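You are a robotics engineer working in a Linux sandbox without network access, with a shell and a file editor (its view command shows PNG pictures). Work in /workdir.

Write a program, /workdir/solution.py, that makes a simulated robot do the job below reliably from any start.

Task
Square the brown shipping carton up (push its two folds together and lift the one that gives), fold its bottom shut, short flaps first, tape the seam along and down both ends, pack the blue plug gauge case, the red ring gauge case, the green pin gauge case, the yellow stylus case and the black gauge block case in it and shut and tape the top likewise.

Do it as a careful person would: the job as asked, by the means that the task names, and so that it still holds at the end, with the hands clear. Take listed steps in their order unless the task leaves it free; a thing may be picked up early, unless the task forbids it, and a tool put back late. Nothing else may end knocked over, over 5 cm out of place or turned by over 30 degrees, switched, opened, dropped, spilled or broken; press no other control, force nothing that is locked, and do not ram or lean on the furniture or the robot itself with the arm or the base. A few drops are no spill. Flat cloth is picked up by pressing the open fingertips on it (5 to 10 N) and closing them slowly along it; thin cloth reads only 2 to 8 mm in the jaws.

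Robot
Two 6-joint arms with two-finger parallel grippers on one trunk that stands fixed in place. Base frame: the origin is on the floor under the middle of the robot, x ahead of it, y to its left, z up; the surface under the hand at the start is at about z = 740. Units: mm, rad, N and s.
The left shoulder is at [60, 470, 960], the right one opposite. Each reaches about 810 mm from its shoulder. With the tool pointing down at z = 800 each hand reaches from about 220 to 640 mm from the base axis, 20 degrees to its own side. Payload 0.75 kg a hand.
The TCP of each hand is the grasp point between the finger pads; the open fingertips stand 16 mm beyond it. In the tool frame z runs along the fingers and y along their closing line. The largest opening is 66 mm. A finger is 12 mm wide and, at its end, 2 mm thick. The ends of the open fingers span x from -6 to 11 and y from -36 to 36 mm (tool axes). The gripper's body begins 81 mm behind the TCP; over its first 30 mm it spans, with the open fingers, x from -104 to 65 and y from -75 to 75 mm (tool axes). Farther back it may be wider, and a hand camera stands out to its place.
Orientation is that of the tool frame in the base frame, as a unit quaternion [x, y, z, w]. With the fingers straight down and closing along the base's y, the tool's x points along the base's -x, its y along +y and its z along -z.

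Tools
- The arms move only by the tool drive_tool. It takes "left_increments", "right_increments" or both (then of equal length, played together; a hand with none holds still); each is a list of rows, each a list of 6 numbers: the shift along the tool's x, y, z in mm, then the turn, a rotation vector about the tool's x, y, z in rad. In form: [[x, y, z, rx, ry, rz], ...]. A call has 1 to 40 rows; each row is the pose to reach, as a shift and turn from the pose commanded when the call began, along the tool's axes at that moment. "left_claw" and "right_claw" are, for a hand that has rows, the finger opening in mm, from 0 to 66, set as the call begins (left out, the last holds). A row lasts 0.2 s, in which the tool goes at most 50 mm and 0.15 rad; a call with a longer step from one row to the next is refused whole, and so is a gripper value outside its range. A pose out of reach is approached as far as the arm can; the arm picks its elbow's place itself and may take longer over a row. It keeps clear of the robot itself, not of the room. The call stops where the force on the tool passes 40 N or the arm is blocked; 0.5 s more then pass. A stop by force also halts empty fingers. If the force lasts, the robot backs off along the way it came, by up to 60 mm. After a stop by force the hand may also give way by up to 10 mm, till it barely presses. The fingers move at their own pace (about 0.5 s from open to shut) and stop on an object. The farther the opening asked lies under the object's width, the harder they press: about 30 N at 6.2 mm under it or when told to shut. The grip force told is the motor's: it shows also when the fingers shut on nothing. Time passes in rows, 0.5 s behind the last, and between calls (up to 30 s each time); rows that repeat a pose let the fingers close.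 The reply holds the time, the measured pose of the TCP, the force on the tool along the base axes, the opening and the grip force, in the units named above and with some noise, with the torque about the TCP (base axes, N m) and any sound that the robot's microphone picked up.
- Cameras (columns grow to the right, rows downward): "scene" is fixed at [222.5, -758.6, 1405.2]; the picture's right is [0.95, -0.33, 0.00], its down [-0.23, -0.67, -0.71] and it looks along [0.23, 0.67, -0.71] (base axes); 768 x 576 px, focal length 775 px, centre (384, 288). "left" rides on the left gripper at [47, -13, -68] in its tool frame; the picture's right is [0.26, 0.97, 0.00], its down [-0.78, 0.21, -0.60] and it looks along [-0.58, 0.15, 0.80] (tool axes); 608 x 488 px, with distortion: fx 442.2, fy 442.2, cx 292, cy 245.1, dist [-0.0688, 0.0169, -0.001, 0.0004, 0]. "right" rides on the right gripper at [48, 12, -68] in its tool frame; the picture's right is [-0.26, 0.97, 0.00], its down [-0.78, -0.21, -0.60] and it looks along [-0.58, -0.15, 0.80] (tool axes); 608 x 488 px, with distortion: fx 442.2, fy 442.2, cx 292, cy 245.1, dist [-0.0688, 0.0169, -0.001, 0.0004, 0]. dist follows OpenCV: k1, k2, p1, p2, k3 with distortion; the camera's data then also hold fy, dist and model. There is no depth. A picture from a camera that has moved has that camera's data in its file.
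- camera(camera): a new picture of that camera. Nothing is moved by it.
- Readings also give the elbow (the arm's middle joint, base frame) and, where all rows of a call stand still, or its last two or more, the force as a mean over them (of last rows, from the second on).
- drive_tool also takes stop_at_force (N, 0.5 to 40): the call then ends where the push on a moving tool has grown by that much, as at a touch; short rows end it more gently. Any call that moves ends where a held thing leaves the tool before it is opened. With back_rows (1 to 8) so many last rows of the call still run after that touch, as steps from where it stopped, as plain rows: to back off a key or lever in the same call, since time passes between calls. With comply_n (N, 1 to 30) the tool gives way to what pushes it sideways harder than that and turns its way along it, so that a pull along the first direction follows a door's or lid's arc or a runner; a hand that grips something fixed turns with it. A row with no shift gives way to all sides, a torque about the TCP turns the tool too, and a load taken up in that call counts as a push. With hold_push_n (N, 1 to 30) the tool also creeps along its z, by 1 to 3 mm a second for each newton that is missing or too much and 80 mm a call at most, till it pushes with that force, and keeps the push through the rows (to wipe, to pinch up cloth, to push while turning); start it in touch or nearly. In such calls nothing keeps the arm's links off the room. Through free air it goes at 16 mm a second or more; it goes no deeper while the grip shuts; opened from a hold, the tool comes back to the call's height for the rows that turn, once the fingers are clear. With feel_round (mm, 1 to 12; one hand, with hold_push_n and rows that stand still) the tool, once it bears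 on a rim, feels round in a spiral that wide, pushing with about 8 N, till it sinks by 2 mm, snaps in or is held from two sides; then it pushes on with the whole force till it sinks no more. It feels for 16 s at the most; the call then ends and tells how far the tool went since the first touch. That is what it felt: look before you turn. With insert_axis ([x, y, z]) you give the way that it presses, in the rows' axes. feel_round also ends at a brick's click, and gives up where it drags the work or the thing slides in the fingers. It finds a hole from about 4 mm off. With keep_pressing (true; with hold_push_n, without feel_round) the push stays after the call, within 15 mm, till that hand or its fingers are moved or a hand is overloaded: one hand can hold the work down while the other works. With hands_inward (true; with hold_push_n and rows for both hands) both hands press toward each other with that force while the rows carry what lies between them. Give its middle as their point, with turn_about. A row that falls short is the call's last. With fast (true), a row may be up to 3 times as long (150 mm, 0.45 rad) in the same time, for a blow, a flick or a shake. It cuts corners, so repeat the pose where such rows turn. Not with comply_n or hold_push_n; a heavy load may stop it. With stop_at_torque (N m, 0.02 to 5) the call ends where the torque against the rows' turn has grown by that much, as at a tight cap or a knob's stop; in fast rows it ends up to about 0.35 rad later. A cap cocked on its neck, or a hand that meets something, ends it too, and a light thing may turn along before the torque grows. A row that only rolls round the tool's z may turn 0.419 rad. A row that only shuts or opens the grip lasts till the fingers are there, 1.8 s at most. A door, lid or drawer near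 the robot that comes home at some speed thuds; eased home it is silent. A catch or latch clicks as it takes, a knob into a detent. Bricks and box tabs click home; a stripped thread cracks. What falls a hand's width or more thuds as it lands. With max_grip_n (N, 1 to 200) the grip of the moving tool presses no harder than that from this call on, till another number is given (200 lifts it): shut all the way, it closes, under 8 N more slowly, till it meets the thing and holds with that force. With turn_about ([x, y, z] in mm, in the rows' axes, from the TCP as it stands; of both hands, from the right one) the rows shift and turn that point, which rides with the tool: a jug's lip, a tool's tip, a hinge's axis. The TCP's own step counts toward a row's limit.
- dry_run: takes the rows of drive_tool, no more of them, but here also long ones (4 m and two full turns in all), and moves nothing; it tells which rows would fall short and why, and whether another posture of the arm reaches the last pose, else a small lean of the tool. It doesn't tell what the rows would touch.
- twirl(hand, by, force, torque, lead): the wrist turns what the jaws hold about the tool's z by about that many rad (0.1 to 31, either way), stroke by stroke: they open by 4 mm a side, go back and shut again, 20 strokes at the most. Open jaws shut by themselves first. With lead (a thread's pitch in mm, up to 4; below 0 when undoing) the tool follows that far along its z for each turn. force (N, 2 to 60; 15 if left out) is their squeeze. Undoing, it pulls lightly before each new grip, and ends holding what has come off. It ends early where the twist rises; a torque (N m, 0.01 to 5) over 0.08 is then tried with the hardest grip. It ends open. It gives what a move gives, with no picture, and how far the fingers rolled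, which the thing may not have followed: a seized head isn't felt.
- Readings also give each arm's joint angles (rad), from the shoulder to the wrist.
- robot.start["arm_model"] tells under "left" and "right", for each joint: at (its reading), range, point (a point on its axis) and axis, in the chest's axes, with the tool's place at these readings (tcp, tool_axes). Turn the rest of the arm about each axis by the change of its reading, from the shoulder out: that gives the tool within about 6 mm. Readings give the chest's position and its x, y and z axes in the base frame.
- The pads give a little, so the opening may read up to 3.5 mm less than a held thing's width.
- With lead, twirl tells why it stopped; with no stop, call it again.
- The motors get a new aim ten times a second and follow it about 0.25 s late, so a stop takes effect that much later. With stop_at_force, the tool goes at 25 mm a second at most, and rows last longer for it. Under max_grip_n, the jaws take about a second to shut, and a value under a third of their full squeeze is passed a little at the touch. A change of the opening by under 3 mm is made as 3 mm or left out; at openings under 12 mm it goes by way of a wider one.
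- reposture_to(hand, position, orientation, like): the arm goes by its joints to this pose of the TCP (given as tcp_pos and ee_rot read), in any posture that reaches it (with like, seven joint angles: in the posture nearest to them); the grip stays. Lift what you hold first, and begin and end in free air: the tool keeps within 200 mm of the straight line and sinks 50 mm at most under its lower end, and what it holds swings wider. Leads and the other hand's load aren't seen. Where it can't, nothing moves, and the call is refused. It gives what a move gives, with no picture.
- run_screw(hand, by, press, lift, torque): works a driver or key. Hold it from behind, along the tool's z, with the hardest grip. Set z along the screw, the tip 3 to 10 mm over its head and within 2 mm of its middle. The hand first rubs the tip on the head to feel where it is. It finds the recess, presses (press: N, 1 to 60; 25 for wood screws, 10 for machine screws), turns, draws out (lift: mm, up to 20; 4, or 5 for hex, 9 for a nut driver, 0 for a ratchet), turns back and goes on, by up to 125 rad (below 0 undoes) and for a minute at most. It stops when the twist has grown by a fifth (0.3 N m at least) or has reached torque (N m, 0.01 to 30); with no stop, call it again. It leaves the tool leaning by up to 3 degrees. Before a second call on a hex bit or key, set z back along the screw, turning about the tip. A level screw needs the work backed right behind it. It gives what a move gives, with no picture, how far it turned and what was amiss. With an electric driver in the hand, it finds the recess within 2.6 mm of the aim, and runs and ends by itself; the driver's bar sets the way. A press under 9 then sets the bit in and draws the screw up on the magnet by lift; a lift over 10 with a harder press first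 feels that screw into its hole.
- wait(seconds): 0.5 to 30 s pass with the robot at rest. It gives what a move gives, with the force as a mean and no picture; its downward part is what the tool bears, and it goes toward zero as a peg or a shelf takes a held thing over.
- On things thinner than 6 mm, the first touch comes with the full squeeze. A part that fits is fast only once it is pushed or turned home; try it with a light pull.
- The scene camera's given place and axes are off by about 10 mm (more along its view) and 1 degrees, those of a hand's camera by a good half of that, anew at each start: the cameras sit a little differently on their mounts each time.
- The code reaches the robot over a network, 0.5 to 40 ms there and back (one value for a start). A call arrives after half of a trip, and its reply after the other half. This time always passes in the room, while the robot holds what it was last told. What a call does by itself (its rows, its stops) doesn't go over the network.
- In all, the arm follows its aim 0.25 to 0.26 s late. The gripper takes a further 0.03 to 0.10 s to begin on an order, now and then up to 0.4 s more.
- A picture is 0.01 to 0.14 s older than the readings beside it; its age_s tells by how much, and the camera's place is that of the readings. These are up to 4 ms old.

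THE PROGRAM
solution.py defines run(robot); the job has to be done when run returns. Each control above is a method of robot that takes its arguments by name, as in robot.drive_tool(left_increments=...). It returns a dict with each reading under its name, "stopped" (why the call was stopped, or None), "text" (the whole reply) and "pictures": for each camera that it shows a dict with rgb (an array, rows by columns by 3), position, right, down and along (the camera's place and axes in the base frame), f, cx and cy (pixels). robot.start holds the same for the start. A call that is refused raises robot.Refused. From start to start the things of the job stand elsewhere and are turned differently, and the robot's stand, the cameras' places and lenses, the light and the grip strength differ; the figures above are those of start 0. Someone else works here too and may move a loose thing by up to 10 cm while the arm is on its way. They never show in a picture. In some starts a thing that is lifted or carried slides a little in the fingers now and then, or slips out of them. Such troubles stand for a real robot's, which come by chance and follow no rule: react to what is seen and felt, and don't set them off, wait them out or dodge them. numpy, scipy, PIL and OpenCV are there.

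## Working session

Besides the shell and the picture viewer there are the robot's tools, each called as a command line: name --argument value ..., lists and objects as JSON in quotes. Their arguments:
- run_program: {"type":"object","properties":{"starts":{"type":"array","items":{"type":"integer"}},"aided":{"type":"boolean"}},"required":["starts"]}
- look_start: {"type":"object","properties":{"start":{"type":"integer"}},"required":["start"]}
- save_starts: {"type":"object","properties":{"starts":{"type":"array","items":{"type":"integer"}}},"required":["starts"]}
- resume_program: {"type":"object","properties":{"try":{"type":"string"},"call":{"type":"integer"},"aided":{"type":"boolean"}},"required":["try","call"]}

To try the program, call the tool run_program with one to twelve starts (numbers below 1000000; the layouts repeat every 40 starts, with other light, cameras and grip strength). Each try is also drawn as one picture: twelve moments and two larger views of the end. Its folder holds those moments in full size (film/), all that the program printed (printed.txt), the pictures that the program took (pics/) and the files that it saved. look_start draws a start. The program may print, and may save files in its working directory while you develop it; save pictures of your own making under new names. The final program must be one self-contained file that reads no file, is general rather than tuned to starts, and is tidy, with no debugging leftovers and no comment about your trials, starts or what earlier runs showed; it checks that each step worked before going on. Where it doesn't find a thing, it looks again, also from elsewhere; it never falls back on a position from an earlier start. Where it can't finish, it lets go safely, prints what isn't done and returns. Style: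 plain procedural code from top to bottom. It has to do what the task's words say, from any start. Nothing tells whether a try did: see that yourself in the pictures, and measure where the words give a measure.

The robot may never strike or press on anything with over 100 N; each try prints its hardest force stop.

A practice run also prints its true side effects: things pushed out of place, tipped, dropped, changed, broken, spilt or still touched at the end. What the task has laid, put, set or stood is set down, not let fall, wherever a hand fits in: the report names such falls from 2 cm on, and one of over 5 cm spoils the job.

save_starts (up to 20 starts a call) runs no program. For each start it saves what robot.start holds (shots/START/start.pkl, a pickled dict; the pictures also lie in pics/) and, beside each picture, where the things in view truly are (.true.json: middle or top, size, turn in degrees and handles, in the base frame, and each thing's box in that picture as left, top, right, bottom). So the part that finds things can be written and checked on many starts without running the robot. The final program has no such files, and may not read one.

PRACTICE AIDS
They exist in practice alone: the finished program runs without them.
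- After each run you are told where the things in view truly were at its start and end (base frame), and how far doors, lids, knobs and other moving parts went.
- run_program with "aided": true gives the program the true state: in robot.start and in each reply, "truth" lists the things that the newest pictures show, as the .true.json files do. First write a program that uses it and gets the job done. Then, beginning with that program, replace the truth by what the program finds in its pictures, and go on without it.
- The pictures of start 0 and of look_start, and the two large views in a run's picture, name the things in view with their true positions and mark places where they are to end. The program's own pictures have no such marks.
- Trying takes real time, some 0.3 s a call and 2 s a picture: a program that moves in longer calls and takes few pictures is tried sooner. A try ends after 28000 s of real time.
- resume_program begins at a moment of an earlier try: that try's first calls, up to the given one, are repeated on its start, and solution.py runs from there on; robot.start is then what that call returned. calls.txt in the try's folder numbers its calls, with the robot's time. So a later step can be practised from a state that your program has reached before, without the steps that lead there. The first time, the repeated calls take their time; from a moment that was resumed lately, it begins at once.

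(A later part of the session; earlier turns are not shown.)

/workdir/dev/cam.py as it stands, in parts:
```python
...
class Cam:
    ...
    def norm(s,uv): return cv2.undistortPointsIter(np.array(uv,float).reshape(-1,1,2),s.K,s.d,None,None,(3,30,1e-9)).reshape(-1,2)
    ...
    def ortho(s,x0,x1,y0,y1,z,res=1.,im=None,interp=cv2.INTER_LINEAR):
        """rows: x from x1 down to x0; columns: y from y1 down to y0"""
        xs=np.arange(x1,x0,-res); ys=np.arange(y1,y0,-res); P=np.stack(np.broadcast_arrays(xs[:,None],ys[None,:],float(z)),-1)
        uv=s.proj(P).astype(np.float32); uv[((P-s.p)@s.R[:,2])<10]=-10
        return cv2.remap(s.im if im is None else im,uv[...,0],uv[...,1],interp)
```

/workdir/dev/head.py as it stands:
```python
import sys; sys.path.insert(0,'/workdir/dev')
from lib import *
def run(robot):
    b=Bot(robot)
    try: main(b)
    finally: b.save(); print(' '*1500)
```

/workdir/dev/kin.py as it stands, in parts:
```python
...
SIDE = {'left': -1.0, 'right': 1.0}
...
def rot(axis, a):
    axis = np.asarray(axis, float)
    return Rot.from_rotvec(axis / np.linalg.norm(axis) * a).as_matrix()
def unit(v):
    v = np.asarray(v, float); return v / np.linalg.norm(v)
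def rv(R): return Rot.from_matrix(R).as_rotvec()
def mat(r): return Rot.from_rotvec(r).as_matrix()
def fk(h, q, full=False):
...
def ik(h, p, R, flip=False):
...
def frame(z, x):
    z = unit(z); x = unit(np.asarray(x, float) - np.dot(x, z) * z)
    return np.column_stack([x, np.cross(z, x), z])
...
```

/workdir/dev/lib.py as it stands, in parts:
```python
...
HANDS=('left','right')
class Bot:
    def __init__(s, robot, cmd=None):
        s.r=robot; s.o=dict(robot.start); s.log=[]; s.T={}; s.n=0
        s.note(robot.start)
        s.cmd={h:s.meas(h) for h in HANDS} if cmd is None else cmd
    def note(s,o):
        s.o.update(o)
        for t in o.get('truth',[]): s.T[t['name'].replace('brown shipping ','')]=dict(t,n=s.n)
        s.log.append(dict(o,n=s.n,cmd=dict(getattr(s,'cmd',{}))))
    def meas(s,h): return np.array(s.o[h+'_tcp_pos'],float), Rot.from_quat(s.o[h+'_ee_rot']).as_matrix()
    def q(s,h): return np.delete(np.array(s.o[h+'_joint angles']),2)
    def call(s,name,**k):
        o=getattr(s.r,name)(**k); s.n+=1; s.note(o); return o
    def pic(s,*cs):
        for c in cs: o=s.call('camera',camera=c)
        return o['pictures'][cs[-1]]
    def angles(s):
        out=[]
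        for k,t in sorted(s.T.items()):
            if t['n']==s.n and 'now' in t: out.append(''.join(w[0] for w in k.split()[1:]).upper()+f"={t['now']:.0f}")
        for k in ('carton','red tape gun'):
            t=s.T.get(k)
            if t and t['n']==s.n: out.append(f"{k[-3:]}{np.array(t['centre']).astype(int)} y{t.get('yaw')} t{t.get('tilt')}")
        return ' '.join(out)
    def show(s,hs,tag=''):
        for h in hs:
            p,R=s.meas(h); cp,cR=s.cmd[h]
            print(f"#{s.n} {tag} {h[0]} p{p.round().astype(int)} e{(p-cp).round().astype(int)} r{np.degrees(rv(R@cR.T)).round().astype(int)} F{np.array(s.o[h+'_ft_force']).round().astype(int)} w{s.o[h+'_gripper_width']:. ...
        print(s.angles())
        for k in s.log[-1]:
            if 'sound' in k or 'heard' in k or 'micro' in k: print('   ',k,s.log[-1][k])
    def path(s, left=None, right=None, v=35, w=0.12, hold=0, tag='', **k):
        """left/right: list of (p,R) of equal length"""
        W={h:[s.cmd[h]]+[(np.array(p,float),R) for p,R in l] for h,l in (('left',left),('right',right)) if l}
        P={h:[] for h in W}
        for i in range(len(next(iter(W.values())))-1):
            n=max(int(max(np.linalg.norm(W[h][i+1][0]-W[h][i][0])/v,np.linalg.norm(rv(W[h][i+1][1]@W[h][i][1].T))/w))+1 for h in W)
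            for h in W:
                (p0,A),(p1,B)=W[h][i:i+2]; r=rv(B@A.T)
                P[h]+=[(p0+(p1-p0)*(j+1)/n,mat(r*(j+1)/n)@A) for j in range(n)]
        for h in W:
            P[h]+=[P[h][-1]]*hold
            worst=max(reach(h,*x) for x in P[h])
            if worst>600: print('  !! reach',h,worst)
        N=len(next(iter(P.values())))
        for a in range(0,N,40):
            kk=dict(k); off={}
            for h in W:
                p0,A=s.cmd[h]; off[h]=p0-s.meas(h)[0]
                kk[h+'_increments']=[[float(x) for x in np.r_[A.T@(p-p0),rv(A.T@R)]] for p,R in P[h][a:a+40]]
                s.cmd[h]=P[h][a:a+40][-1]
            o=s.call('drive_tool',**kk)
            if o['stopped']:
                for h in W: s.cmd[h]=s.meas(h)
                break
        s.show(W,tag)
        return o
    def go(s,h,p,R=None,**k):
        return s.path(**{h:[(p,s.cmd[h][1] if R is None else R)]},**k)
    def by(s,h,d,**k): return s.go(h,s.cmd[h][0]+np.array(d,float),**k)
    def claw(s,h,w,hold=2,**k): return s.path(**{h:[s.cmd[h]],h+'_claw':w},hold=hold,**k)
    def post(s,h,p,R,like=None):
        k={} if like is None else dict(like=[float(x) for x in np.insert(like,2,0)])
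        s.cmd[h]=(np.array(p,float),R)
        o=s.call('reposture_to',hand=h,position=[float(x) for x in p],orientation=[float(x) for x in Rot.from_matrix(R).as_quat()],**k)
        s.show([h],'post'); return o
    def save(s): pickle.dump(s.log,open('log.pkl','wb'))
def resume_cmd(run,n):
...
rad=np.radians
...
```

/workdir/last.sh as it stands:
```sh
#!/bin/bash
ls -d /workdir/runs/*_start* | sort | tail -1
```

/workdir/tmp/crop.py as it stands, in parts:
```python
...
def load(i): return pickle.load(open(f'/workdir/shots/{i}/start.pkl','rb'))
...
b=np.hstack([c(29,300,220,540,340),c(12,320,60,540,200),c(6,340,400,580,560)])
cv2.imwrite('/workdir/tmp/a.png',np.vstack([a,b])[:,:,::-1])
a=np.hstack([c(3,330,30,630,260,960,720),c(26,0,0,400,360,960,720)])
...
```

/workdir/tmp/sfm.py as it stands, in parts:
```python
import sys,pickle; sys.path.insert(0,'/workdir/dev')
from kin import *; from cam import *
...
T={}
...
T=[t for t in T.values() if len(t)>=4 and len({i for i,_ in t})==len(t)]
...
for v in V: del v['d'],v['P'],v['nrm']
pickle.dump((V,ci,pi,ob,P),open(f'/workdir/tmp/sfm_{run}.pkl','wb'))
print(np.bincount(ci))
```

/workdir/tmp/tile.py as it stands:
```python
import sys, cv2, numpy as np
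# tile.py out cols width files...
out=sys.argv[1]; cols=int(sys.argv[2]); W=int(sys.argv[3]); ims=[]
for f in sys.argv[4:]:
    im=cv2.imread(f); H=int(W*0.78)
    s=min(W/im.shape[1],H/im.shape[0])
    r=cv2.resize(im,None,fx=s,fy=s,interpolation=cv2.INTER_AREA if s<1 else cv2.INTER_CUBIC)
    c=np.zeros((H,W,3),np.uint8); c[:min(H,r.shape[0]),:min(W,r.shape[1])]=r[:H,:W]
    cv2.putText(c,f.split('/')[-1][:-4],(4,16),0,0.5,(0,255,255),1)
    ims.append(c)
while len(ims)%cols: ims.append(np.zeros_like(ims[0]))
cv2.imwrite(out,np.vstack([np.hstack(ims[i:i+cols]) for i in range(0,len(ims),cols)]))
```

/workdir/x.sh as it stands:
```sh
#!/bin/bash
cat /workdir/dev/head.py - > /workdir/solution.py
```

```bash
cd /workdir; cat > tmp/ba.py <<'E'
import sys,pickle; sys.path.insert(0,'/workdir/dev')
from kin import *; from cam import *
import scipy.sparse as sp
run=sys.argv[1]
V,ci,pi,ob,P=pickle.load(open(f'/workdir/tmp/sfm_{run}.pkl','rb'))
n=len(V); m=len(P); Cp=np.array([v['cam'].p for v in V]); CR=np.array([v['cam'].R for v in V]); Cp0=Cp.copy(); CR0=CR.copy(); P0=P.copy()
for it in range(40):
    d=P[pi]-Cp[ci]; c=np.einsum('ni,nij->nj',d,CR[ci]); r=(c[:,:2]/c[:,2:]-ob)*442
    Jc=np.zeros((len(r),2,3)); Jc[:,0,0]=Jc[:,1,1]=442/c[:,2]; Jc[:,:,2]=-442*c[:,:2]/c[:,2:]**2
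    JP=np.einsum('nij,nkj->nik',Jc,CR[ci]); JR=np.cross(JP,d[:,None,:])
    e=np.linalg.norm(r,axis=1); s=max(1,30*0.7**it); w=1/np.sqrt(1+(e/s)**2)
    rows=np.repeat(np.arange(2*len(r)),6); A=sp.csr_matrix(((np.concatenate([-JP,JR],2)*w[:,None,None]).ravel(),(rows,(6*np.repeat(ci,2)[:,None]+np.arange(6)).ravel())),shape=(2*len(r),6*n))
    B=sp.csr_matrix(((JP*w[:,None,None]).ravel(),(np.repeat(np.arange(2*len(r)),3),(3*np.repeat(pi,2)[:,None]+np.arange(3)).ravel())),shape=(2*len(r),3*m))
    rr=(r*w[:,None]).ravel(); wc=np.tile([1/30**2]*3+[1/0.2**2]*3,n); pc=np.c_[Cp-Cp0,Rot.from_matrix(CR@CR0.transpose(0,2,1)).as_rotvec()].ravel()
    Hpp=np.zeros((m,3,3)); np.add.at(Hpp,pi,np.einsum('nij,nik->njk',JP,JP)*(w*w)[:,None,None]); Hpp+=np.eye(3)/100**2
    Hi=sp.block_diag(list(np.linalg.inv(Hpp)),format='csr'); W=A.T@B; gp=B.T@rr+(P-P0).ravel()/100**2
    S=(A.T@A).toarray()+np.diag(wc)-(W@Hi@W.T).toarray(); dc=-np.linalg.solve(S,A.T@rr+wc*pc-W@(Hi@gp)); dp=-(Hi@(gp+W.T@dc))
    dc=dc.reshape(n,6); Cp+=dc[:,:3]; CR=Rot.from_rotvec(dc[:,3:]).as_matrix()@CR; P+=dp.reshape(m,3)
print('median err',np.median(e),(e<1.5).mean())
# table plane
best=0; rng=np.random.default_rng(0)
out=~((P[:,0]>260)&(P[:,0]<560)&(P[:,1]>-390)&(P[:,1]<270)); Q=P[out]
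for k in range(3000):
    a,b,c=Q[rng.choice(len(Q),3,replace=False)]; nn=unit(np.cross(b-a,c-a))
    if abs(nn[2])<0.98: continue
    i=np.abs((Q-a)@nn)<0.8
    if i.sum()>best: best=i.sum(); I=i
c0=Q[I].mean(0); nn=np.linalg.svd(Q[I]-c0)[2][2]; nn*=np.sign(nn[2]); print('table',best,c0,nn)
G=Rot.align_vectors([Z],[nn])[0].as_matrix(); t=np.r_[c0[:2],740]-G@c0
P=P@G.T+t; Cp=Cp@G.T+t; CR=G@CR
for v,p,R,k in zip(V,Cp,CR,np.bincount(ci[e<1.5],minlength=n)):
    v['c0']=(v['cam'].p,v['cam'].R); v['cam'].p=p; v['cam'].R=R; v['k']=k
pickle.dump((V,P),open(f'/workdir/tmp/ba_{run}.pkl','wb'))
M={}
for h in('left','right'):
    g=np.percentile([v['cam'].im.max(2) for v in V if v['h']==h],80,axis=0)
    M[h]=cv2.erode((g>90).astype(np.uint8),np.ones((13,13)))
S=[]
for v in V:
    if v['k']<100 or v['cam'].R[2,2]>-0.8: continue
    o=v['cam'].ortho(230,730,-620,320,751).astype(np.float32); m=v['cam'].ortho(230,730,-620,320,751,im=M[v['h']],interp=0); o[m==0]=np.nan; S.append(o)
o=np.nan_to_num(np.nanmedian(S,0)).astype(np.uint8); cv2.imwrite('/workdir/tmp/a.png',o[...,::-1])
E
python3 tmp/ba.py 008_start38 2>&1 | grep -v Warn
```

```text
  v = np.asarray(v, float); return v / np.linalg.norm(v)
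  o=np.nan_to_num(np.nanmedian(S,0)).astype(np.uint8); cv2.imwrite('/workdir/tmp/a.png',o[...,::-1])
median err 0.14406668867929925 0.9793652306519253
table 272 [ 503.28651987 -332.11449456  734.46915414] [0.0083499  0.00972441 0.99991785]
```

View /workdir/tmp/a.png

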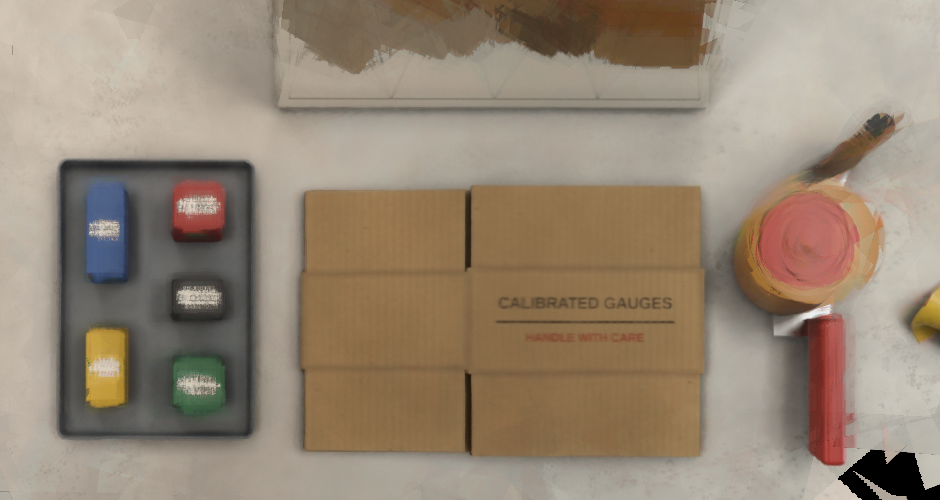

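```bash
cd /workdir; cat > tmp/err.py <<'E'
import sys,pickle; sys.path.insert(0,'/workdir/dev')
from kin import *; from cam import *
from scipy.optimize import least_squares
np.set_printoptions(precision=2,suppress=True,linewidth=200)
V,P=pickle.load(open('/workdir/tmp/ba_008_start38.pkl','rb'))
s=1/1.031; c=np.array([730-321,320-502.7,740]); c1=np.array([410,-180,740.]); G=rot(Z,-0.001)
for v in V: v['cam'].p=c1+s*G@(v['cam'].p-c); v['cam'].R=G@v['cam'].R
P=c1+s*(P-c)@G.T
pickle.dump((V,P),open('/workdir/tmp/true38.pkl','wb'))
def grav(h,q):
    p,R,pts,ax=fk(h,q,True)
    ms=[(0.8,pts[1]+0.6*(pts[2]-pts[1]),1),(0.75,pts[2]+0.6*(pts[3]-pts[2]),2),(0.7,p+R@[-12,0,-125],5)]
    return np.array([sum(np.cross(c-pts[j],[0,0,-9.81*m])@ax[j]/1000 for m,c,k in ms if k>=j) for j in range(6)])
import PIL.Image, PIL.ImageDraw
img=np.full((600,1500,3),255,np.uint8)
for hi,h in enumerate(('left','right')):
    W=[v for v in V if v['h']==h and v['k']>50]
    Mp=np.mean([v['R'].T@(v['c0'][0]-v['p']) for v in W],0); MR=Rot.from_matrix([v['R'].T@v['c0'][1] for v in W]).mean().as_matrix()
    print(h,Mp,np.std([v['R'].T@(v['c0'][0]-v['p']) for v in W],0)); print(MR.round(3).tolist())
    print('pos err',np.mean([v['cam'].p-v['c0'][0] for v in W],0),np.std([v['cam'].p-v['c0'][0] for v in W],0),'rot',np.degrees(np.percentile([np.linalg.norm(rv(v['cam'].R@v['c0'][1].T)) for v in W],[5,50,95])))
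    Q=np.array([ik(h,v['p'],v['R']) for v in W]); Tq=np.array([grav(h,q) for q in Q])
    def dq(x):
        out=[]
        for v,q in zip(W,Q):
            R=v['cam'].R@(mat(x[3:6])@MR).T; p=v['cam'].p-R@(Mp+x[:3]); k=ik(h,p,R); out.append(k-q if k is not None else np.zeros(6))
        return np.array(out)
    def pred(x,q,t): return q+x[6:12]+x[12:18]*t+x[18:24]*np.tanh(t/0.02)
    def res(x):
        r=[]
        for v,q,t in zip(W,Q,Tq):
            p,R=fk(h,pred(x,q,t)); r.append(np.r_[p+R@(Mp+x[:3])-v['cam'].p,200*rv(R@mat(x[3:6])@MR@v['cam'].R.T)])
        return np.r_[np.ravel(r),x[:3]/5,x[3:]/0.05]
    f=least_squares(res,np.zeros(24),loss='soft_l1'); x=f.x
    print('mount',x[:3],np.degrees(x[3:6])); print('off',np.degrees(x[6:12])); print('flex',np.degrees(x[12:18])); print('lash',np.degrees(x[18:24])); print('res',f.fun[:-24].reshape(-1,6).std(0))
    D=np.degrees(dq(x))
    for j in range(6):
        t=Tq[:,j] if j else Q[:,0]
        for a,d in zip(t,D[:,j]): cv2.circle(img,(int(j*250+15+220*(a-t.min())/np.ptp(t)),int(hi*300+150-d*25)),2,(0,0,0),-1)
        cv2.rectangle(img,(j*250,hi*300),(j*250+250,hi*300+300),(0,0,255)); cv2.line(img,(j*250,hi*300+150),(j*250+250,hi*300+150),(200,200,200))
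        cv2.putText(img,f'{t.min():.2f}..{t.max():.2f}',(j*250+5,hi*300+15),0,0.5,(255,0,0))
cv2.imwrite('/workdir/tmp/a.png',img)
E
python3 tmp/err.py
```

```text
left [ 47.46 -12.71 -67.93] [0.44 0.56 0.35]
[[0.256, -0.776, -0.577], [0.967, 0.205, 0.153], [-0.0, -0.597, 0.803]]
pos err [  3.17  -9.79 -11.85] [2.62 3.99 1.47] rot [1.36 1.59 1.93]
mount [-4.65 -0.35 12.26] [-0.15 -0.24  0.34]
off [ 0.47  0.35 -0.59 -0.97 -0.48 -0.  ]
flex [ 0.   -0.04  0.27  0.05  0.27  1.31]
lash [-0.    0.35 -0.59 -0.07 -0.04  0.01]
res [0.81 1.45 0.89 0.45 0.42 0.28]
right [ 47.38  12.39 -67.43] [0.38 0.35 0.27]
[[-0.256, -0.776, -0.577], [0.967, -0.205, -0.153], [0.001, -0.597, 0.802]]
pos err [ 0.46  4.07 -5.7 ] [2.82 2.9  1.78] rot [0.83 1.64 2.32]
mount [-4.36  3.35  6.12] [ 0.02 -0.6  -0.5 ]
off [ 0.57  0.21 -0.43 -1.52  0.21  0.5 ]
flex [-0.   -0.04  0.2   0.84  0.31 -0.37]
lash [-0.    0.21 -0.43 -0.07 -0.03 -0.03]
res [1.02 1.47 0.55 0.45 0.48 0.31]
```

View /workdir/tmp/a.png

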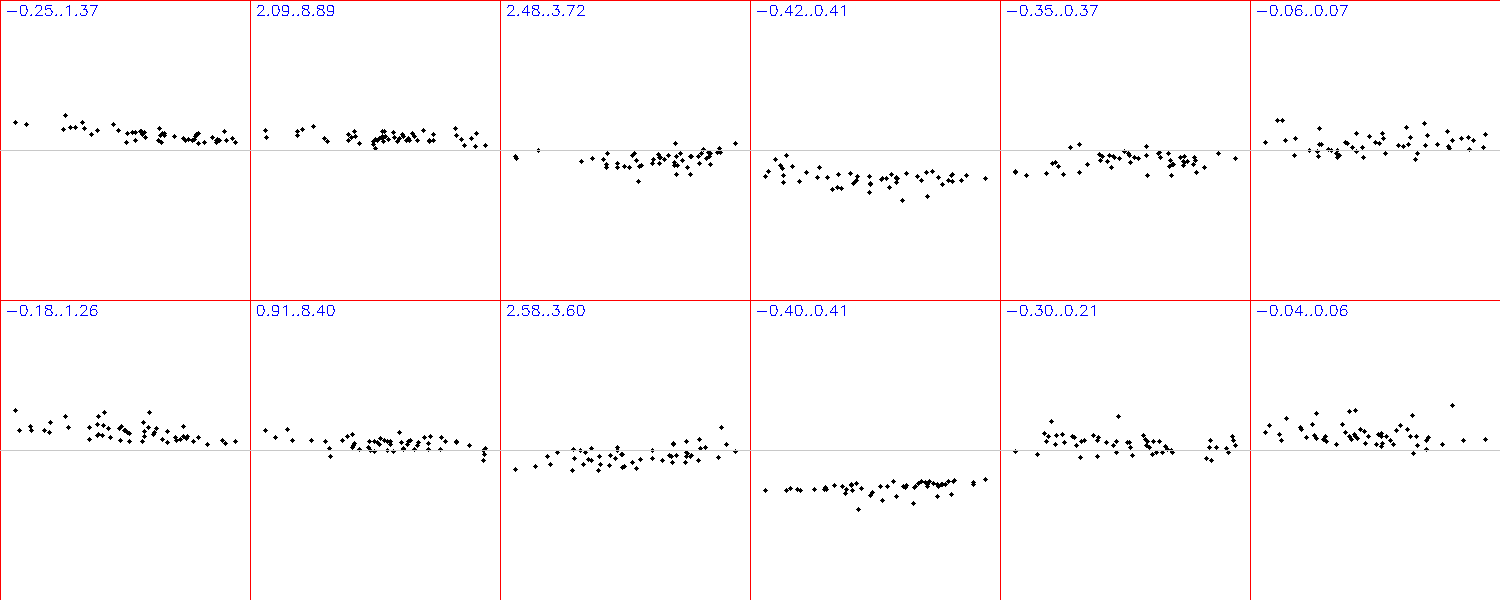

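```bash
cd /workdir; cat > tmp/orth.py <<'E'
import sys,pickle,warnings; sys.path.insert(0,'/workdir/dev'); warnings.simplefilter('ignore')
from kin import *; from cam import *
V,P=pickle.load(open('/workdir/tmp/true38.pkl','rb'))
M={}
for h in('left','right'):
    g=np.percentile([v['cam'].im.max(2) for v in V if v['h']==h],80,axis=0)
    M[h]=cv2.erode((g>90).astype(np.uint8),np.ones((13,13)))
def orth(x0,x1,y0,y1,z,res,step=50):
    S=[]
    for v in V:
        if v['k']<60 or v['cam'].R[2,2]>-0.7: continue
        m=v['cam'].ortho(x0,x1,y0,y1,z,res,im=M[v['h']],interp=0)
        if m.mean()<0.05: continue
        o=v['cam'].ortho(x0,x1,y0,y1,z,res).astype(np.float32); o[m==0]=np.nan; S.append(o)
    o=np.nan_to_num(np.nanmedian(S,0)).astype(np.uint8)[...,::-1].copy()
    for x in range(x0//step*step,x1,step):
        for y in range(y0//step*step,y1,step):
            cv2.drawMarker(o,(int((y1-y)/res),int((x1-x)/res)),(255,0,255),0,5)
    return o
if __name__=='__main__':
    a=orth(260,620,60,280,773,0.5); b=orth(260,620,-560,-380,796,0.5); c=orth(260,620,-560,-380,785,0.5); d=orth(260,620,-560,-380,742,0.5)
    cv2.imwrite('/workdir/tmp/a.png',np.hstack([a,b,c,d]))
E
python3 tmp/orth.py
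```

```text
(no output)
```

View /workdir/tmp/a.png

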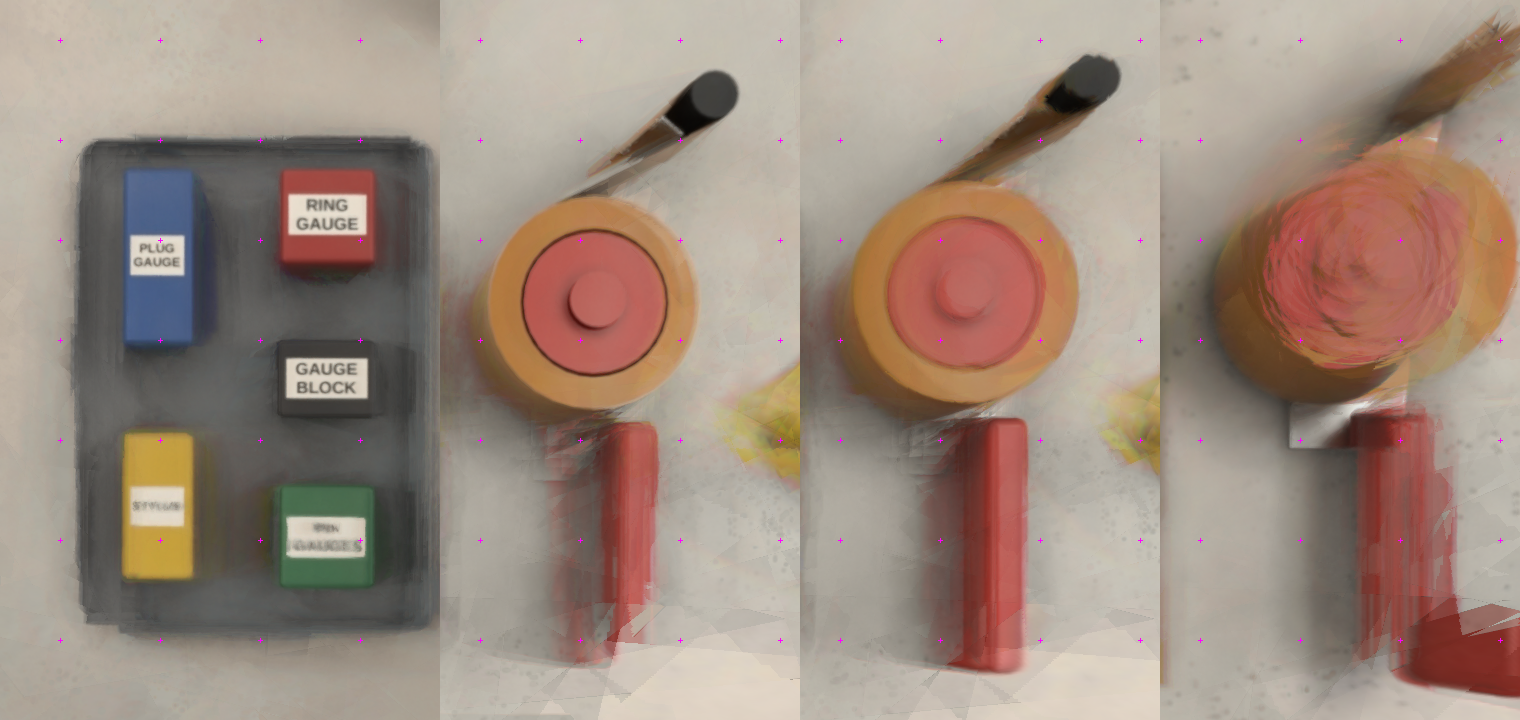

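```bash
cd /workdir; sed -i 's|^s=1/1.031; c=np.array(\[730-321,320-502.7,740\]); c1=np.array(\[410,-180,740.\])|s=1.0146/1.031; c=np.array([730-321,320-502.7,740]); c1=np.array([409.3,-180.5,740.])|' tmp/err.py; python3 tmp/err.py | grep -v "^\[\["; ls runs/008_start38/pics/*right.png | tail -4; python3 tmp/tile.py tmp/a.png 4 456 $(ls runs/008_start38/pics/*right.png | tail -4)
python3 - <<'E'
import pickle,numpy as np,cv2
# finger outlines over starts
for h in ('left','right'):
    acc=np.zeros((488,608))
    for i in range(40):
        s=pickle.load(open(f'/workdir/shots/{i}/start.pkl','rb')); p=s['pictures'][h]
        acc+=(p['rgb'].max(2)<70)
        if i<4: print(h,p['f'],p['fy'],p['cx'],p['cy'],p['dist'])
    cv2.imwrite(f'/workdir/tmp/acc_{h}.png',(acc*6).astype(np.uint8))
E
python3 tmp/tile.py tmp/b.png 2 456 tmp/acc_left.png tmp/acc_right.png; python3 -c "
import cv2,numpy as np
a=cv2.imread('/workdir/tmp/a.png');b=cv2.imread('/workdir/tmp/b.png');cv2.imwrite('/workdir/tmp/a.png',np.vstack([a,np.hstack([b,b*0])]))"
```

```text
left [ 47.46 -12.71 -67.93] [0.44 0.56 0.35]
pos err [ 1.85 -5.62 -7.56] [2.26 3.31 1.78] rot [1.36 1.59 1.93]
mount [-2.58 -1.03  8.56] [-0.21 -0.27  0.45]
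off [ 0.33 -0.02  0.1  -0.97 -0.47 -0.01]
flex [-0.    0.03 -0.04 -0.34  0.15  1.16]
lash [ 0.   -0.02  0.1  -0.01 -0.05  0.03]
res [0.52 0.72 0.81 0.32 0.36 0.29]
right [ 47.38  12.39 -67.43] [0.38 0.35 0.27]
pos err [-0.94  2.14 -1.34] [2.4  2.37 1.95] rot [0.83 1.64 2.32]
mount [-2.14  3.73  3.56] [ 0.06 -0.64 -0.55]
off [ 0.47 -0.02  0.16 -1.53  0.37  0.42]
flex [ 0.    0.01 -0.17  0.46  0.15 -0.07]
lash [ 0.   -0.02  0.16 -0.02 -0.    0.04]
res [0.49 0.67 0.34 0.33 0.33 0.27]
runs/008_start38/pics/259_right.png
runs/008_start38/pics/261_right.png
runs/008_start38/pics/263_right.png
runs/008_start38/pics/266_right.png
left 442.2 442.2 292.0 245.1 [-0.0688  0.0169 -0.001   0.0004  0.    ]
left 442.2 442.2 292.0 245.1 [-0.0688  0.0169 -0.001   0.0004  0.    ]
left 442.2 442.2 292.0 245.1 [-0.0688  0.0169 -0.001   0.0004  0.    ]
left 442.2 442.2 292.0 245.1 [-0.0688  0.0169 -0.001   0.0004  0.    ]
right 442.2 442.2 292.0 245.1 [-0.0688  0.0169 -0.001   0.0004  0.    ]
right 442.2 442.2 292.0 245.1 [-0.0688  0.0169 -0.001   0.0004  0.    ]
right 442.2 442.2 292.0 245.1 [-0.0688  0.0169 -0.001   0.0004  0.    ]
right 442.2 442.2 292.0 245.1 [-0.0688  0.0169 -0.001   0.0004  0.    ]
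```

View /workdir/tmp/a.png

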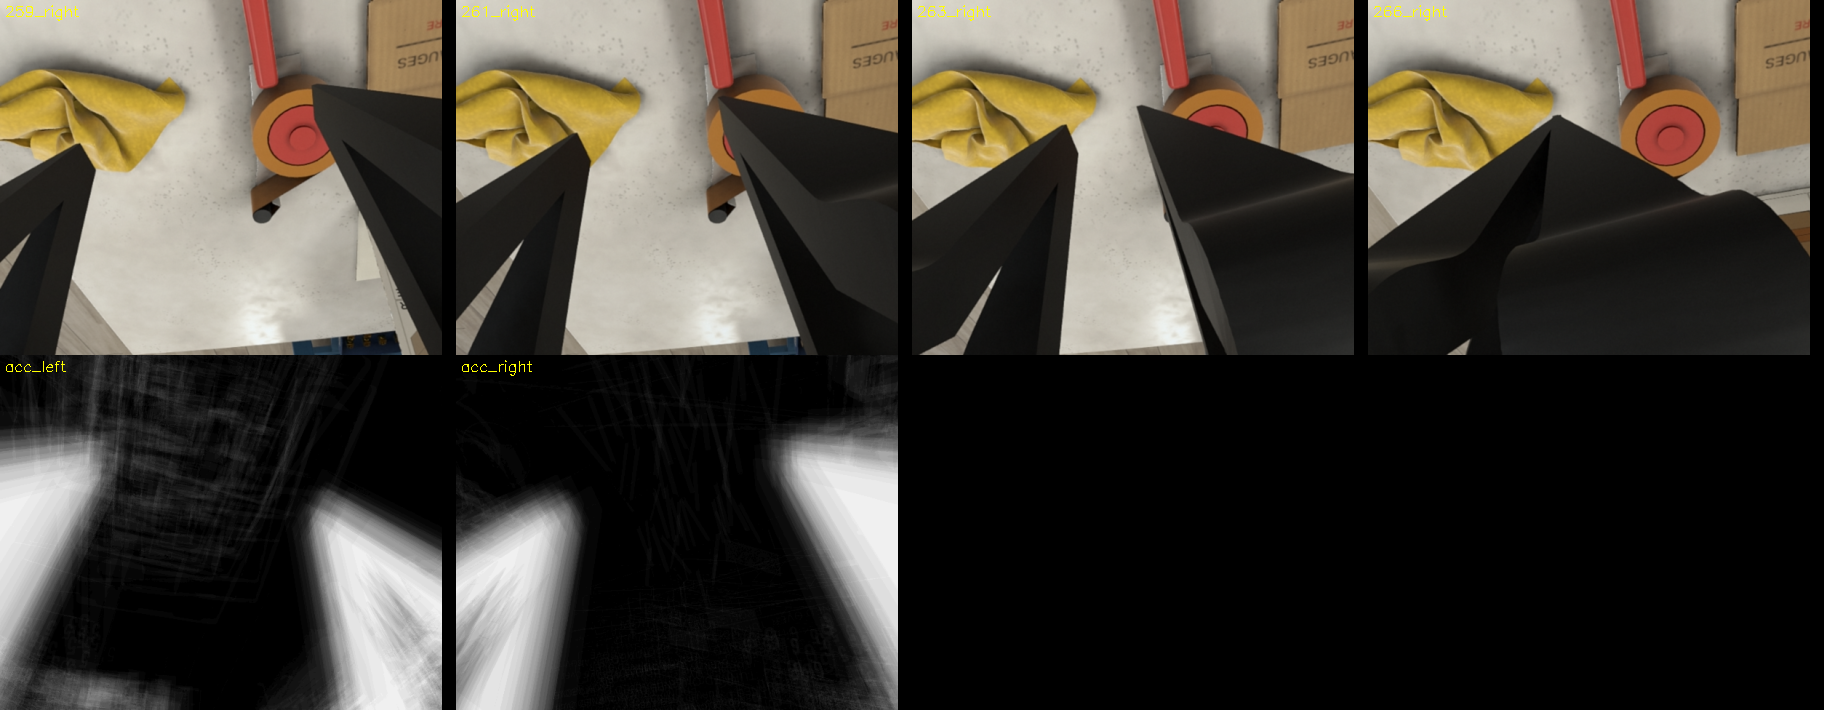

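```bash
cd /workdir
python3 - <<'E'
import re
s=open('/workdir/dev/lib.py').read()
s=s.replace("class Bot:","""OFF={'left':np.radians([0.33,0.1,0.1,-0.97,-0.47,0.]),'right':np.radians([0.47,0.0,-0.2,-1.53,0.37,0.42])}
def near(h,p,R,q0):
    c=[q for q in (ik(h,p,R),ik(h,p,R,True)) if q is not None]
    if not c: return None
    return min(c,key=lambda q:np.abs((q-q0+np.pi)%(2*np.pi)-np.pi).sum())
def shift(h,p,R,q0,sg):
    q=near(h,p,R,q0)
    if q is None:
        a,A=fk(h,q0); c,C=fk(h,q0+sg*OFF[h]); return p+c-a,C@A.T@R,q0
    return (*fk(h,q+sg*OFF[h]),q)
class Bot:""")
s=s.replace("def meas(s,h): return np.array(s.o[h+'_tcp_pos'],float), Rot.from_quat(s.o[h+'_ee_rot']).as_matrix()",
"def read(s,h): return np.array(s.o[h+'_tcp_pos'],float), Rot.from_quat(s.o[h+'_ee_rot']).as_matrix()\n    def meas(s,h): return shift(h,*s.read(h),s.q(h),1)[:2]")
s=s.replace("s.cmd={h:s.meas(h) for h in HANDS} if cmd is None else cmd","s.cmd={h:s.meas(h) for h in HANDS}; s.raw={h:s.read(h) for h in HANDS}")
s=s.replace("cmd=dict(getattr(s,'cmd',{}))))","cmd=dict(getattr(s,'cmd',{})),raw=dict(getattr(s,'raw',{}))))")
s=s.replace("""                p0,A=s.cmd[h]; off[h]=p0-s.meas(h)[0]
                kk[h+'_increments']=[[float(x) for x in np.r_[A.T@(p-p0),rv(A.T@R)]] for p,R in P[h][a:a+40]]
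""","""                p0,A=s.raw[h]; q=s.q(h); rows=[]
                for p,R in P[h][a:a+40]:
                    p,R,q=shift(h,p,R,q,-1); rows.append([float(x) for x in np.r_[A.T@(p-p0),rv(A.T@R)]])
                kk[h+'_increments']=rows; s.raw[h]=(p,R)
""")
s=s.replace("for h in W: s.cmd[h]=s.meas(h)","for h in W: s.cmd[h]=s.meas(h); s.raw[h]=s.read(h)\n                s.log[-1].update(cmd=dict(s.cmd),raw=dict(s.raw))")
s=s.replace("        s.cmd[h]=(np.array(p,float),R)\n","        s.cmd[h]=(np.array(p,float),R); p,R,_=shift(h,p,R,s.q(h) if like is None else like,-1); s.raw[h]=(p,R)\n")
s=s.replace("    def save(s)","""    def fine(s,h,p,R=None,n=3,tol=1.5,**k):
        R=s.cmd[h][1] if R is None else R; p=np.array(p,float); s.quiet=True; s.go(h,p,R,**k)
        for i in range(n):
            m,M=s.meas(h)
            if np.linalg.norm(m-p)<tol: break
            s.go(h,s.cmd[h][0]+p-m,R@M.T@s.cmd[h][1])
        s.quiet=False; print('fine',h,s.meas(h)[0]-p,np.degrees(rv(s.meas(h)[1]@R.T)),'#',s.n)
    def resume(s,run,n):
        l=[l for l in pickle.load(open(f'/workdir/runs/{run}/log.pkl','rb')) if l['n']==n][0]; s.cmd=l['cmd']; s.raw=l['raw']; s.n=n
    def save(s)""")
s=s.replace("    def show(s,hs,tag=''):\n","    def show(s,hs,tag=''):\n        if getattr(s,'quiet',0): return\n")
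s=s.replace("if t['n']==s.n and 'now' in t:","if t['n']==s.n and 'now' in t and abs(t['now'])>3 and 'back wall' not in k:")
s=s.replace("""            if 'sound' in k or 'heard' in k or 'micro' in k: print('   ',k,s.log[-1][k])""","""            if not k.startswith(('left_','right_','chest','left joints','right joints')) and k not in('stopped','text','time_s','truth','pictures','n','cmd','raw'): print('   >>',k,s.log[-1][k])""")
s+='''
def look(h,eye,at,up=Z):
    """tool pose that puts the hand camera at eye, looking at `at`"""
    Mp=np.array([47.4,12.5*SIDE[h],-67.7]); a=unit([-0.577,-0.153*SIDE[h],0.803]); d=unit([-0.776,-0.205*SIDE[h],-0.597])
    f=unit(np.array(at,float)-eye); R=frame(f,up)@frame(a,d).T
    return np.array(eye,float)-R@Mp,R
'''
open('/workdir/dev/lib.py','w').write(s)
E
./x.sh <<'E'
def main(b):
    D=frame(-Z,-X)
    e=look('left',[420,130,960],[410,-200,830]); print(ik('left',*e))
    b.path(left=[e],right=[([390,-487,880],D)])
    b.pic('right','scene')
    b.fine('right',[390,-487,830],D)
    b.fine('right',[390,-487,762],D,v=15)
    b.pic('right')
    b.claw('right',0,hold=4); print(b.o['right_finger_force'])
    b.by('right',[0,0,30],v=6)
    b.by('right',[0,0,200],v=15)
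    b.pic('right','left')
    print(b.call('wait',seconds=2)['text'])
    R=frame(Y,Z)
    print(ik('right',[420,-230,1050],R))
    b.go('right',[420,-230,1050],R,w=0.06,v=20)
    b.pic('right','left','scene')
    print(b.T['red tape gun'], b.q('right'))
E
```

```text
(no output)
```

run_program --starts '[38]' --aided true

```text
start 38: the program ran to its end; ended at 26 s after 20 calls; force stops 0; side effects: rp gun is still touched; picture: runs/009_start38/film.png
truly, at the start (base frame, mm): brown shipping carton middle [410.0, -100.0, 742.0], turned -90.0 degrees; blue plug gauge case middle [492.0, 206.0, 758.0], turned -90.0 degrees; brown shipping carton inside top [365.0, -100.0, 823.0], turned -90.0 degrees; red ring gauge case middle [512.0, 120.0, 759.0], turned -90.0 degrees; green pin gauge case middle [350.0, 120.0, 760.0], turned -90.0 degrees; yellow stylus case middle [365.0, 206.0, 757.0], turned -90.0 degrees; black gauge block case middle [430.0, 120.0, 758.0], turned -90.0 degrees; grey outgoing tray middle [430.0, 160.0, 748.0], turned -90.0 degrees; brown shipping carton left bottom flap middle [323.0, -65.0, 748.0], turned to 0.0 degrees (shut 90.0, open 0.0); brown shipping carton front bottom flap middle [319.0, -100.0, 742.0], turned to 0.0 degrees (shut 90.0, open 0.0); brown shipping carton left wall middle [410.0, -65.0, 748.0], turned to 2.0 degrees (shut 90.0, open 0.0); brown shipping carton back bottom flap middle [319.0, -260.0, 751.0], turned to 0.0 degrees (shut 90.0, open 0.0); brown shipping carton back wall middle [410.0, -260.0, 751.0], turned to 178.0 degrees (shut 90.0, open 0.0); brown shipping carton right bottom flap middle [323.0, -295.0, 745.0], turned to -0.0 degrees (shut 90.0, open 0.0); brown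 shipping carton left top flap middle [497.0, -65.0, 748.0], turned to 0.0 degrees (shut 90.0, open 0.0); brown shipping carton front top flap middle [501.0, -100.0, 742.0], turned to 0.0 degrees (shut 90.0, open 0.0)
truly, at the end (base frame, mm): blue plug gauge case middle [492.0, 206.0, 758.0], turned -90.0 degrees; brown shipping carton inside top [365.0, -100.0, 823.0], turned -90.0 degrees; red ring gauge case middle [512.0, 120.0, 759.0], turned -90.0 degrees; green pin gauge case middle [350.0, 120.0, 760.0], turned -90.0 degrees; yellow stylus case middle [365.0, 206.0, 757.0], turned -90.0 degrees; black gauge block case middle [430.0, 120.0, 758.0], turned -90.0 degrees; red tape gun middle [438.0, -212.0, 993.0], turned 92.0 degrees; grey outgoing tray middle [430.0, 160.0, 748.0], turned -90.0 degrees; brown shipping carton left wall middle [410.0, -65.0, 748.0], turned to 2.0 degrees (shut 90.0, open 0.0); brown shipping carton left top flap middle [497.0, -65.0, 748.0], turned to 0.0 degrees (shut 90.0, open 0.0); brown shipping carton left bottom flap middle [323.0, -65.0, 748.0], turned to 0.0 degrees (shut 90.0, open 0.0); brown shipping carton front top flap middle [501.0, -100.0, 742.0], turned to 0.0 degrees (shut 90.0, open 0.0); brown shipping carton front bottom flap middle [319.0, -100.0, 742.0], turned to 0.0 degrees (shut 90.0, open 0.0); brown shipping carton back wall middle [410.0, -260.0, 751.0], turned to 178.0 degrees (shut 90.0, open 0.0); brown shipping carton back top flap middle [501.0, -260.0, 751.0], turned to 0.0 degrees (shut 90.0, open 0.0); brown shipping carton right wall middle [410.0, -295.0, 745.0], turned to 2.0 degrees (shut 90.0, open 0.0)
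truly, parts that move: brown shipping carton left bottom flap turns from 90 (shut) to 0 (open) degrees: 0 at the start, 0 to 0 on the way, 0 at the end; brown shipping carton front bottom flap turns from 90 (shut) to 0 (open) degrees: 0 at the start, 0 to 0 on the way, 0 at the end; brown shipping carton left wall turns from 90 (shut) to 0 (open) degrees: 2 at the start, 2 to 2 on the way, 2 at the end; brown shipping carton back bottom flap turns from 90 (shut) to 0 (open) degrees: 0 at the start, 0 to 0 on the way, 0 at the end; brown shipping carton back wall turns from 90 (shut) to 0 (open) degrees: 178 at the start, 178 to 178 on the way, 178 at the end; brown shipping carton right bottom flap turns from 90 (shut) to 0 (open) degrees: -0 at the start, -0 to -0 on the way, -0 at the end; brown shipping carton left top flap turns from 90 (shut) to 0 (open) degrees: 0 at the start, 0 to 0 on the way, 0 at the end; brown shipping carton front top flap turns from 90 (shut) to 0 (open) degrees: 0 at the start, 0 to 0 on the way, 0 at the end
.57, 1.83, 0.21]
left_moment: [0.01, -0.06, 0.04]
left_gripper_width: 65.9
left_finger_force: 0.1
left_joint angles: [0.705, 0.482, 0.0, 1.421, 0.557, 0.942, -1.412]
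left_elbow: [206.0, 346.1, 1197.8]
right_tcp_pos: [386.6, -489.3, 974.5]
right_ee_rot: [0.006, 1.0, 0.011, -0.026]
right_ft_force: [1.3, -0.1, -7.0]
right_mean force: [1.08, 0.4, -7.71]
right_moment: [-0.08, 0.14, -0.07]
right_gripper_width: 21.6
right_finger_force: 24.2
right_joint angles: [-0.072, -0.028, 0.0, 1.895, 0.021, 1.33, -0.066]
right_elbow: [111.0, -474.0, 1261.9]
chest position: [0.1, -0.1, 960.0]
chest axes: [[1.0, 0.0, -0.0001], [0.0, 1.0, 0.0001], [0.0001, -0.0001, 1.0]]
[0.1 0.2 2.  1.6 1.5 0.9]
#17  r p[ 421 -232 1043] e[ 1 -2 -7] r[0 1 0] F[ 4  0 -4] w22  | gun[ 438 -212  993] y92.0 t120
{'name': 'red tape gun', 'centre': [438.0, -212.0, 993.0], 'size': [307.0, 125.0, 58.0], 'yaw': 92.0, 'tilt': 120, 'foot_top_z': [846.0, 1140.0], 'handles': [[423.0, -260.0, 1074.0]], 'n': 20} [0.1 0.3 2.  1.7 1.5 0.9]
```

```bash
cd /workdir; R=$(./last.sh); cut -c1-260 $R/printed.txt | grep -v "^left_\|^chest\|^  *$"; python3 tmp/tile.py tmp/a.png 3 480 $(ls $R/pics/*.png | tail -6)
```

```text
[ 0.7  0.5  1.4  0.5  0.9 -1.4]
#1  l p[415  54 929] e[-3  2  1] r[0 0 0] F[-6  6 -1] w66  | #1  r p[ 386 -483  881] e[-4  4  1] r[1 0 0] F[-5  1  1] w66  | ton[ 410 -100  742] y-90.0 t0 gun[ 435 -470  769] y0.0 t0
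fine right [0.2 0.4 0.3] [ 0.1 -0.2 -0. ] # 5
fine right [-3.2 -0.5 -1.5] [-0.   0.6 -0.1] # 9
#11  r p[ 387 -488  761] e[-2  5  0] r[1 0 0] F[-4  0  2] w22  | ton[ 410 -100  742] y-90.0 t0 gun[ 435 -470  769] y0.0 t0
23.9
#12  r p[ 380 -488  777] e[-10   5 -14] r[1 2 0] F[-1  0 -8] w22  | ton[ 410 -100  742] y-90.0 t0 gun[ 428 -468  780] y0.0 t5
#13  r p[ 386 -492  974] e[ -4   2 -16] r[1 3 0] F[ 2  0 -8] w22  | ton[ 410 -100  742] y-90.0 t0 gun[ 432 -472  948] y0.0 t38
time_s: 18.9
right_tcp_pos: [386.6, -489.3, 974.5]
right_ee_rot: [0.006, 1.0, 0.011, -0.026]
right_ft_force: [1.3, -0.1, -7.0]
right_mean force: [1.08, 0.4, -7.71]
right_moment: [-0.08, 0.14, -0.07]
right_gripper_width: 21.6
right_finger_force: 24.2
right_joint angles: [-0.072, -0.028, 0.0, 1.895, 0.021, 1.33, -0.066]
right_elbow: [111.0, -474.0, 1261.9]
[0.1 0.2 2.  1.6 1.5 0.9]
#17  r p[ 421 -232 1043] e[ 1 -2 -7] r[0 1 0] F[ 4  0 -4] w22  | gun[ 438 -212  993] y92.0 t120
{'name': 'red tape gun', 'centre': [438.0, -212.0, 993.0], 'size': [307.0, 125.0, 58.0], 'yaw': 92.0, 'tilt': 120, 'foot_top_z': [846.0, 1140.0], 'handles': [[423.0, -260.0, 1074.0]], 'n': 20} [0.1 0.3 2.  1.7 1.5 0.9]
```

View /workdir/tmp/a.png

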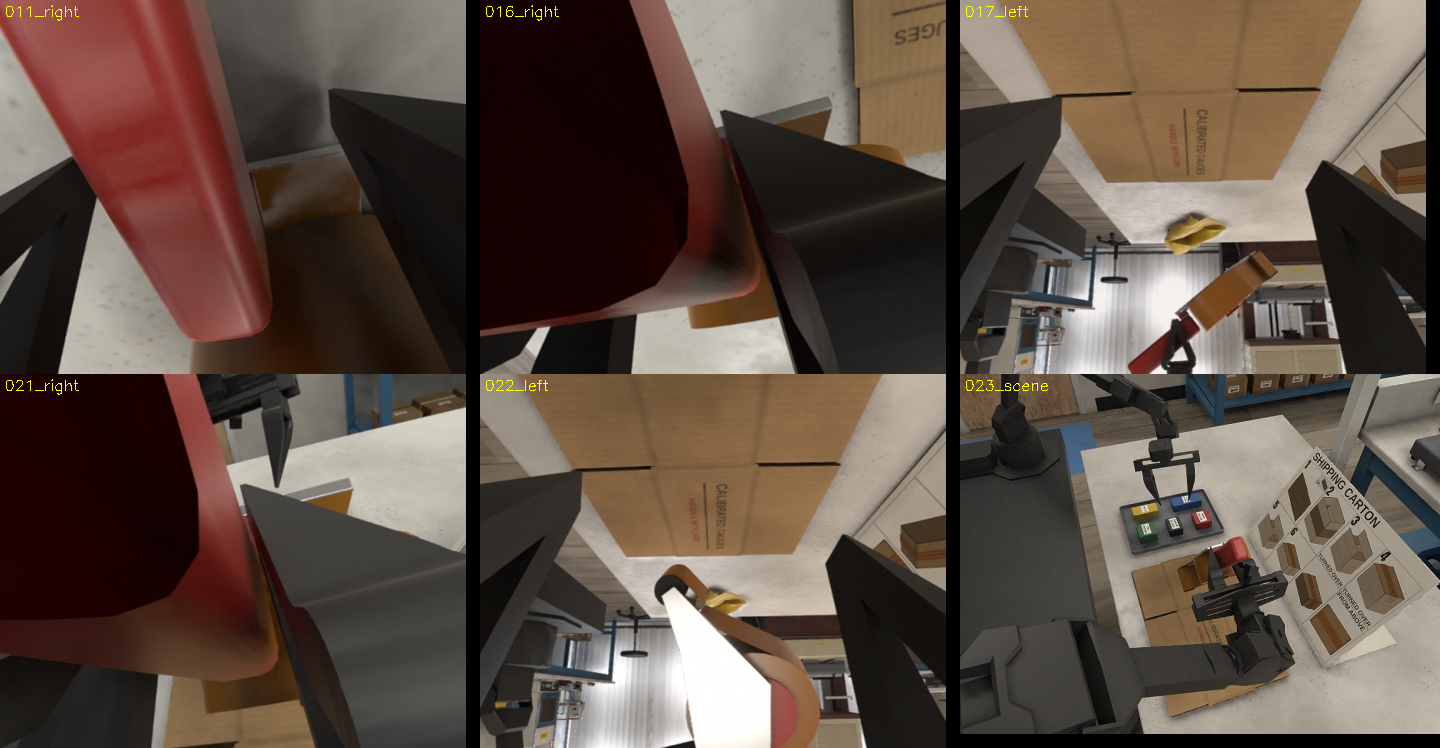

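```bash
cd /workdir; cat >> dev/lib.py <<'E'
def gun_truth(t):
    """roll-centre origin (mid height) and axes from centre, handle, yaw, tilt (ambiguous near vertical; fit)"""
    from scipy.optimize import least_squares
    c=np.array(t['centre']); h=np.array(t['handles'][0]); best=None
    def res(r):
        R=mat(r); return np.r_[R@[-94,-17,0]-(h-c),2*(np.degrees(np.arccos(R[2,2]))-t['tilt']),(np.abs(R[2])@[307,125,58]-np.diff(t['foot_top_z']))*0.5]
    return c,h,res
E
./x.sh <<'E'
def main(b):
    t=rad(30); D=frame(-Z*np.cos(t)+X*np.sin(t),-X)
    e=look('left',[420,130,960],[410,-200,830])
    b.path(left=[e],right=[([345,-487,880],D)])
    b.pic('right','scene')
    b.fine('right',[345,-487,830],D)
    b.fine('right',[345,-487,766],D,v=15)
    b.claw('right',0,hold=4); print(b.o['right_finger_force'])
    b.by('right',[10,0,60],v=8)
    b.by('right',[30,0,60],v=8)
    b.by('right',[30,0,60],v=8)
    b.by('right',[0,0,100],v=15)
    b.pic('right','left')
    print(b.call('wait',seconds=2)['right_mean force'],b.T['red tape gun'])
    b.go('right',[420,-330,1080],frame(-Z,-X),w=0.06,v=20)
    b.pic('right','left','scene')
    print(b.T['red tape gun'], b.q('right'))
E
```

```text
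(no output)
```

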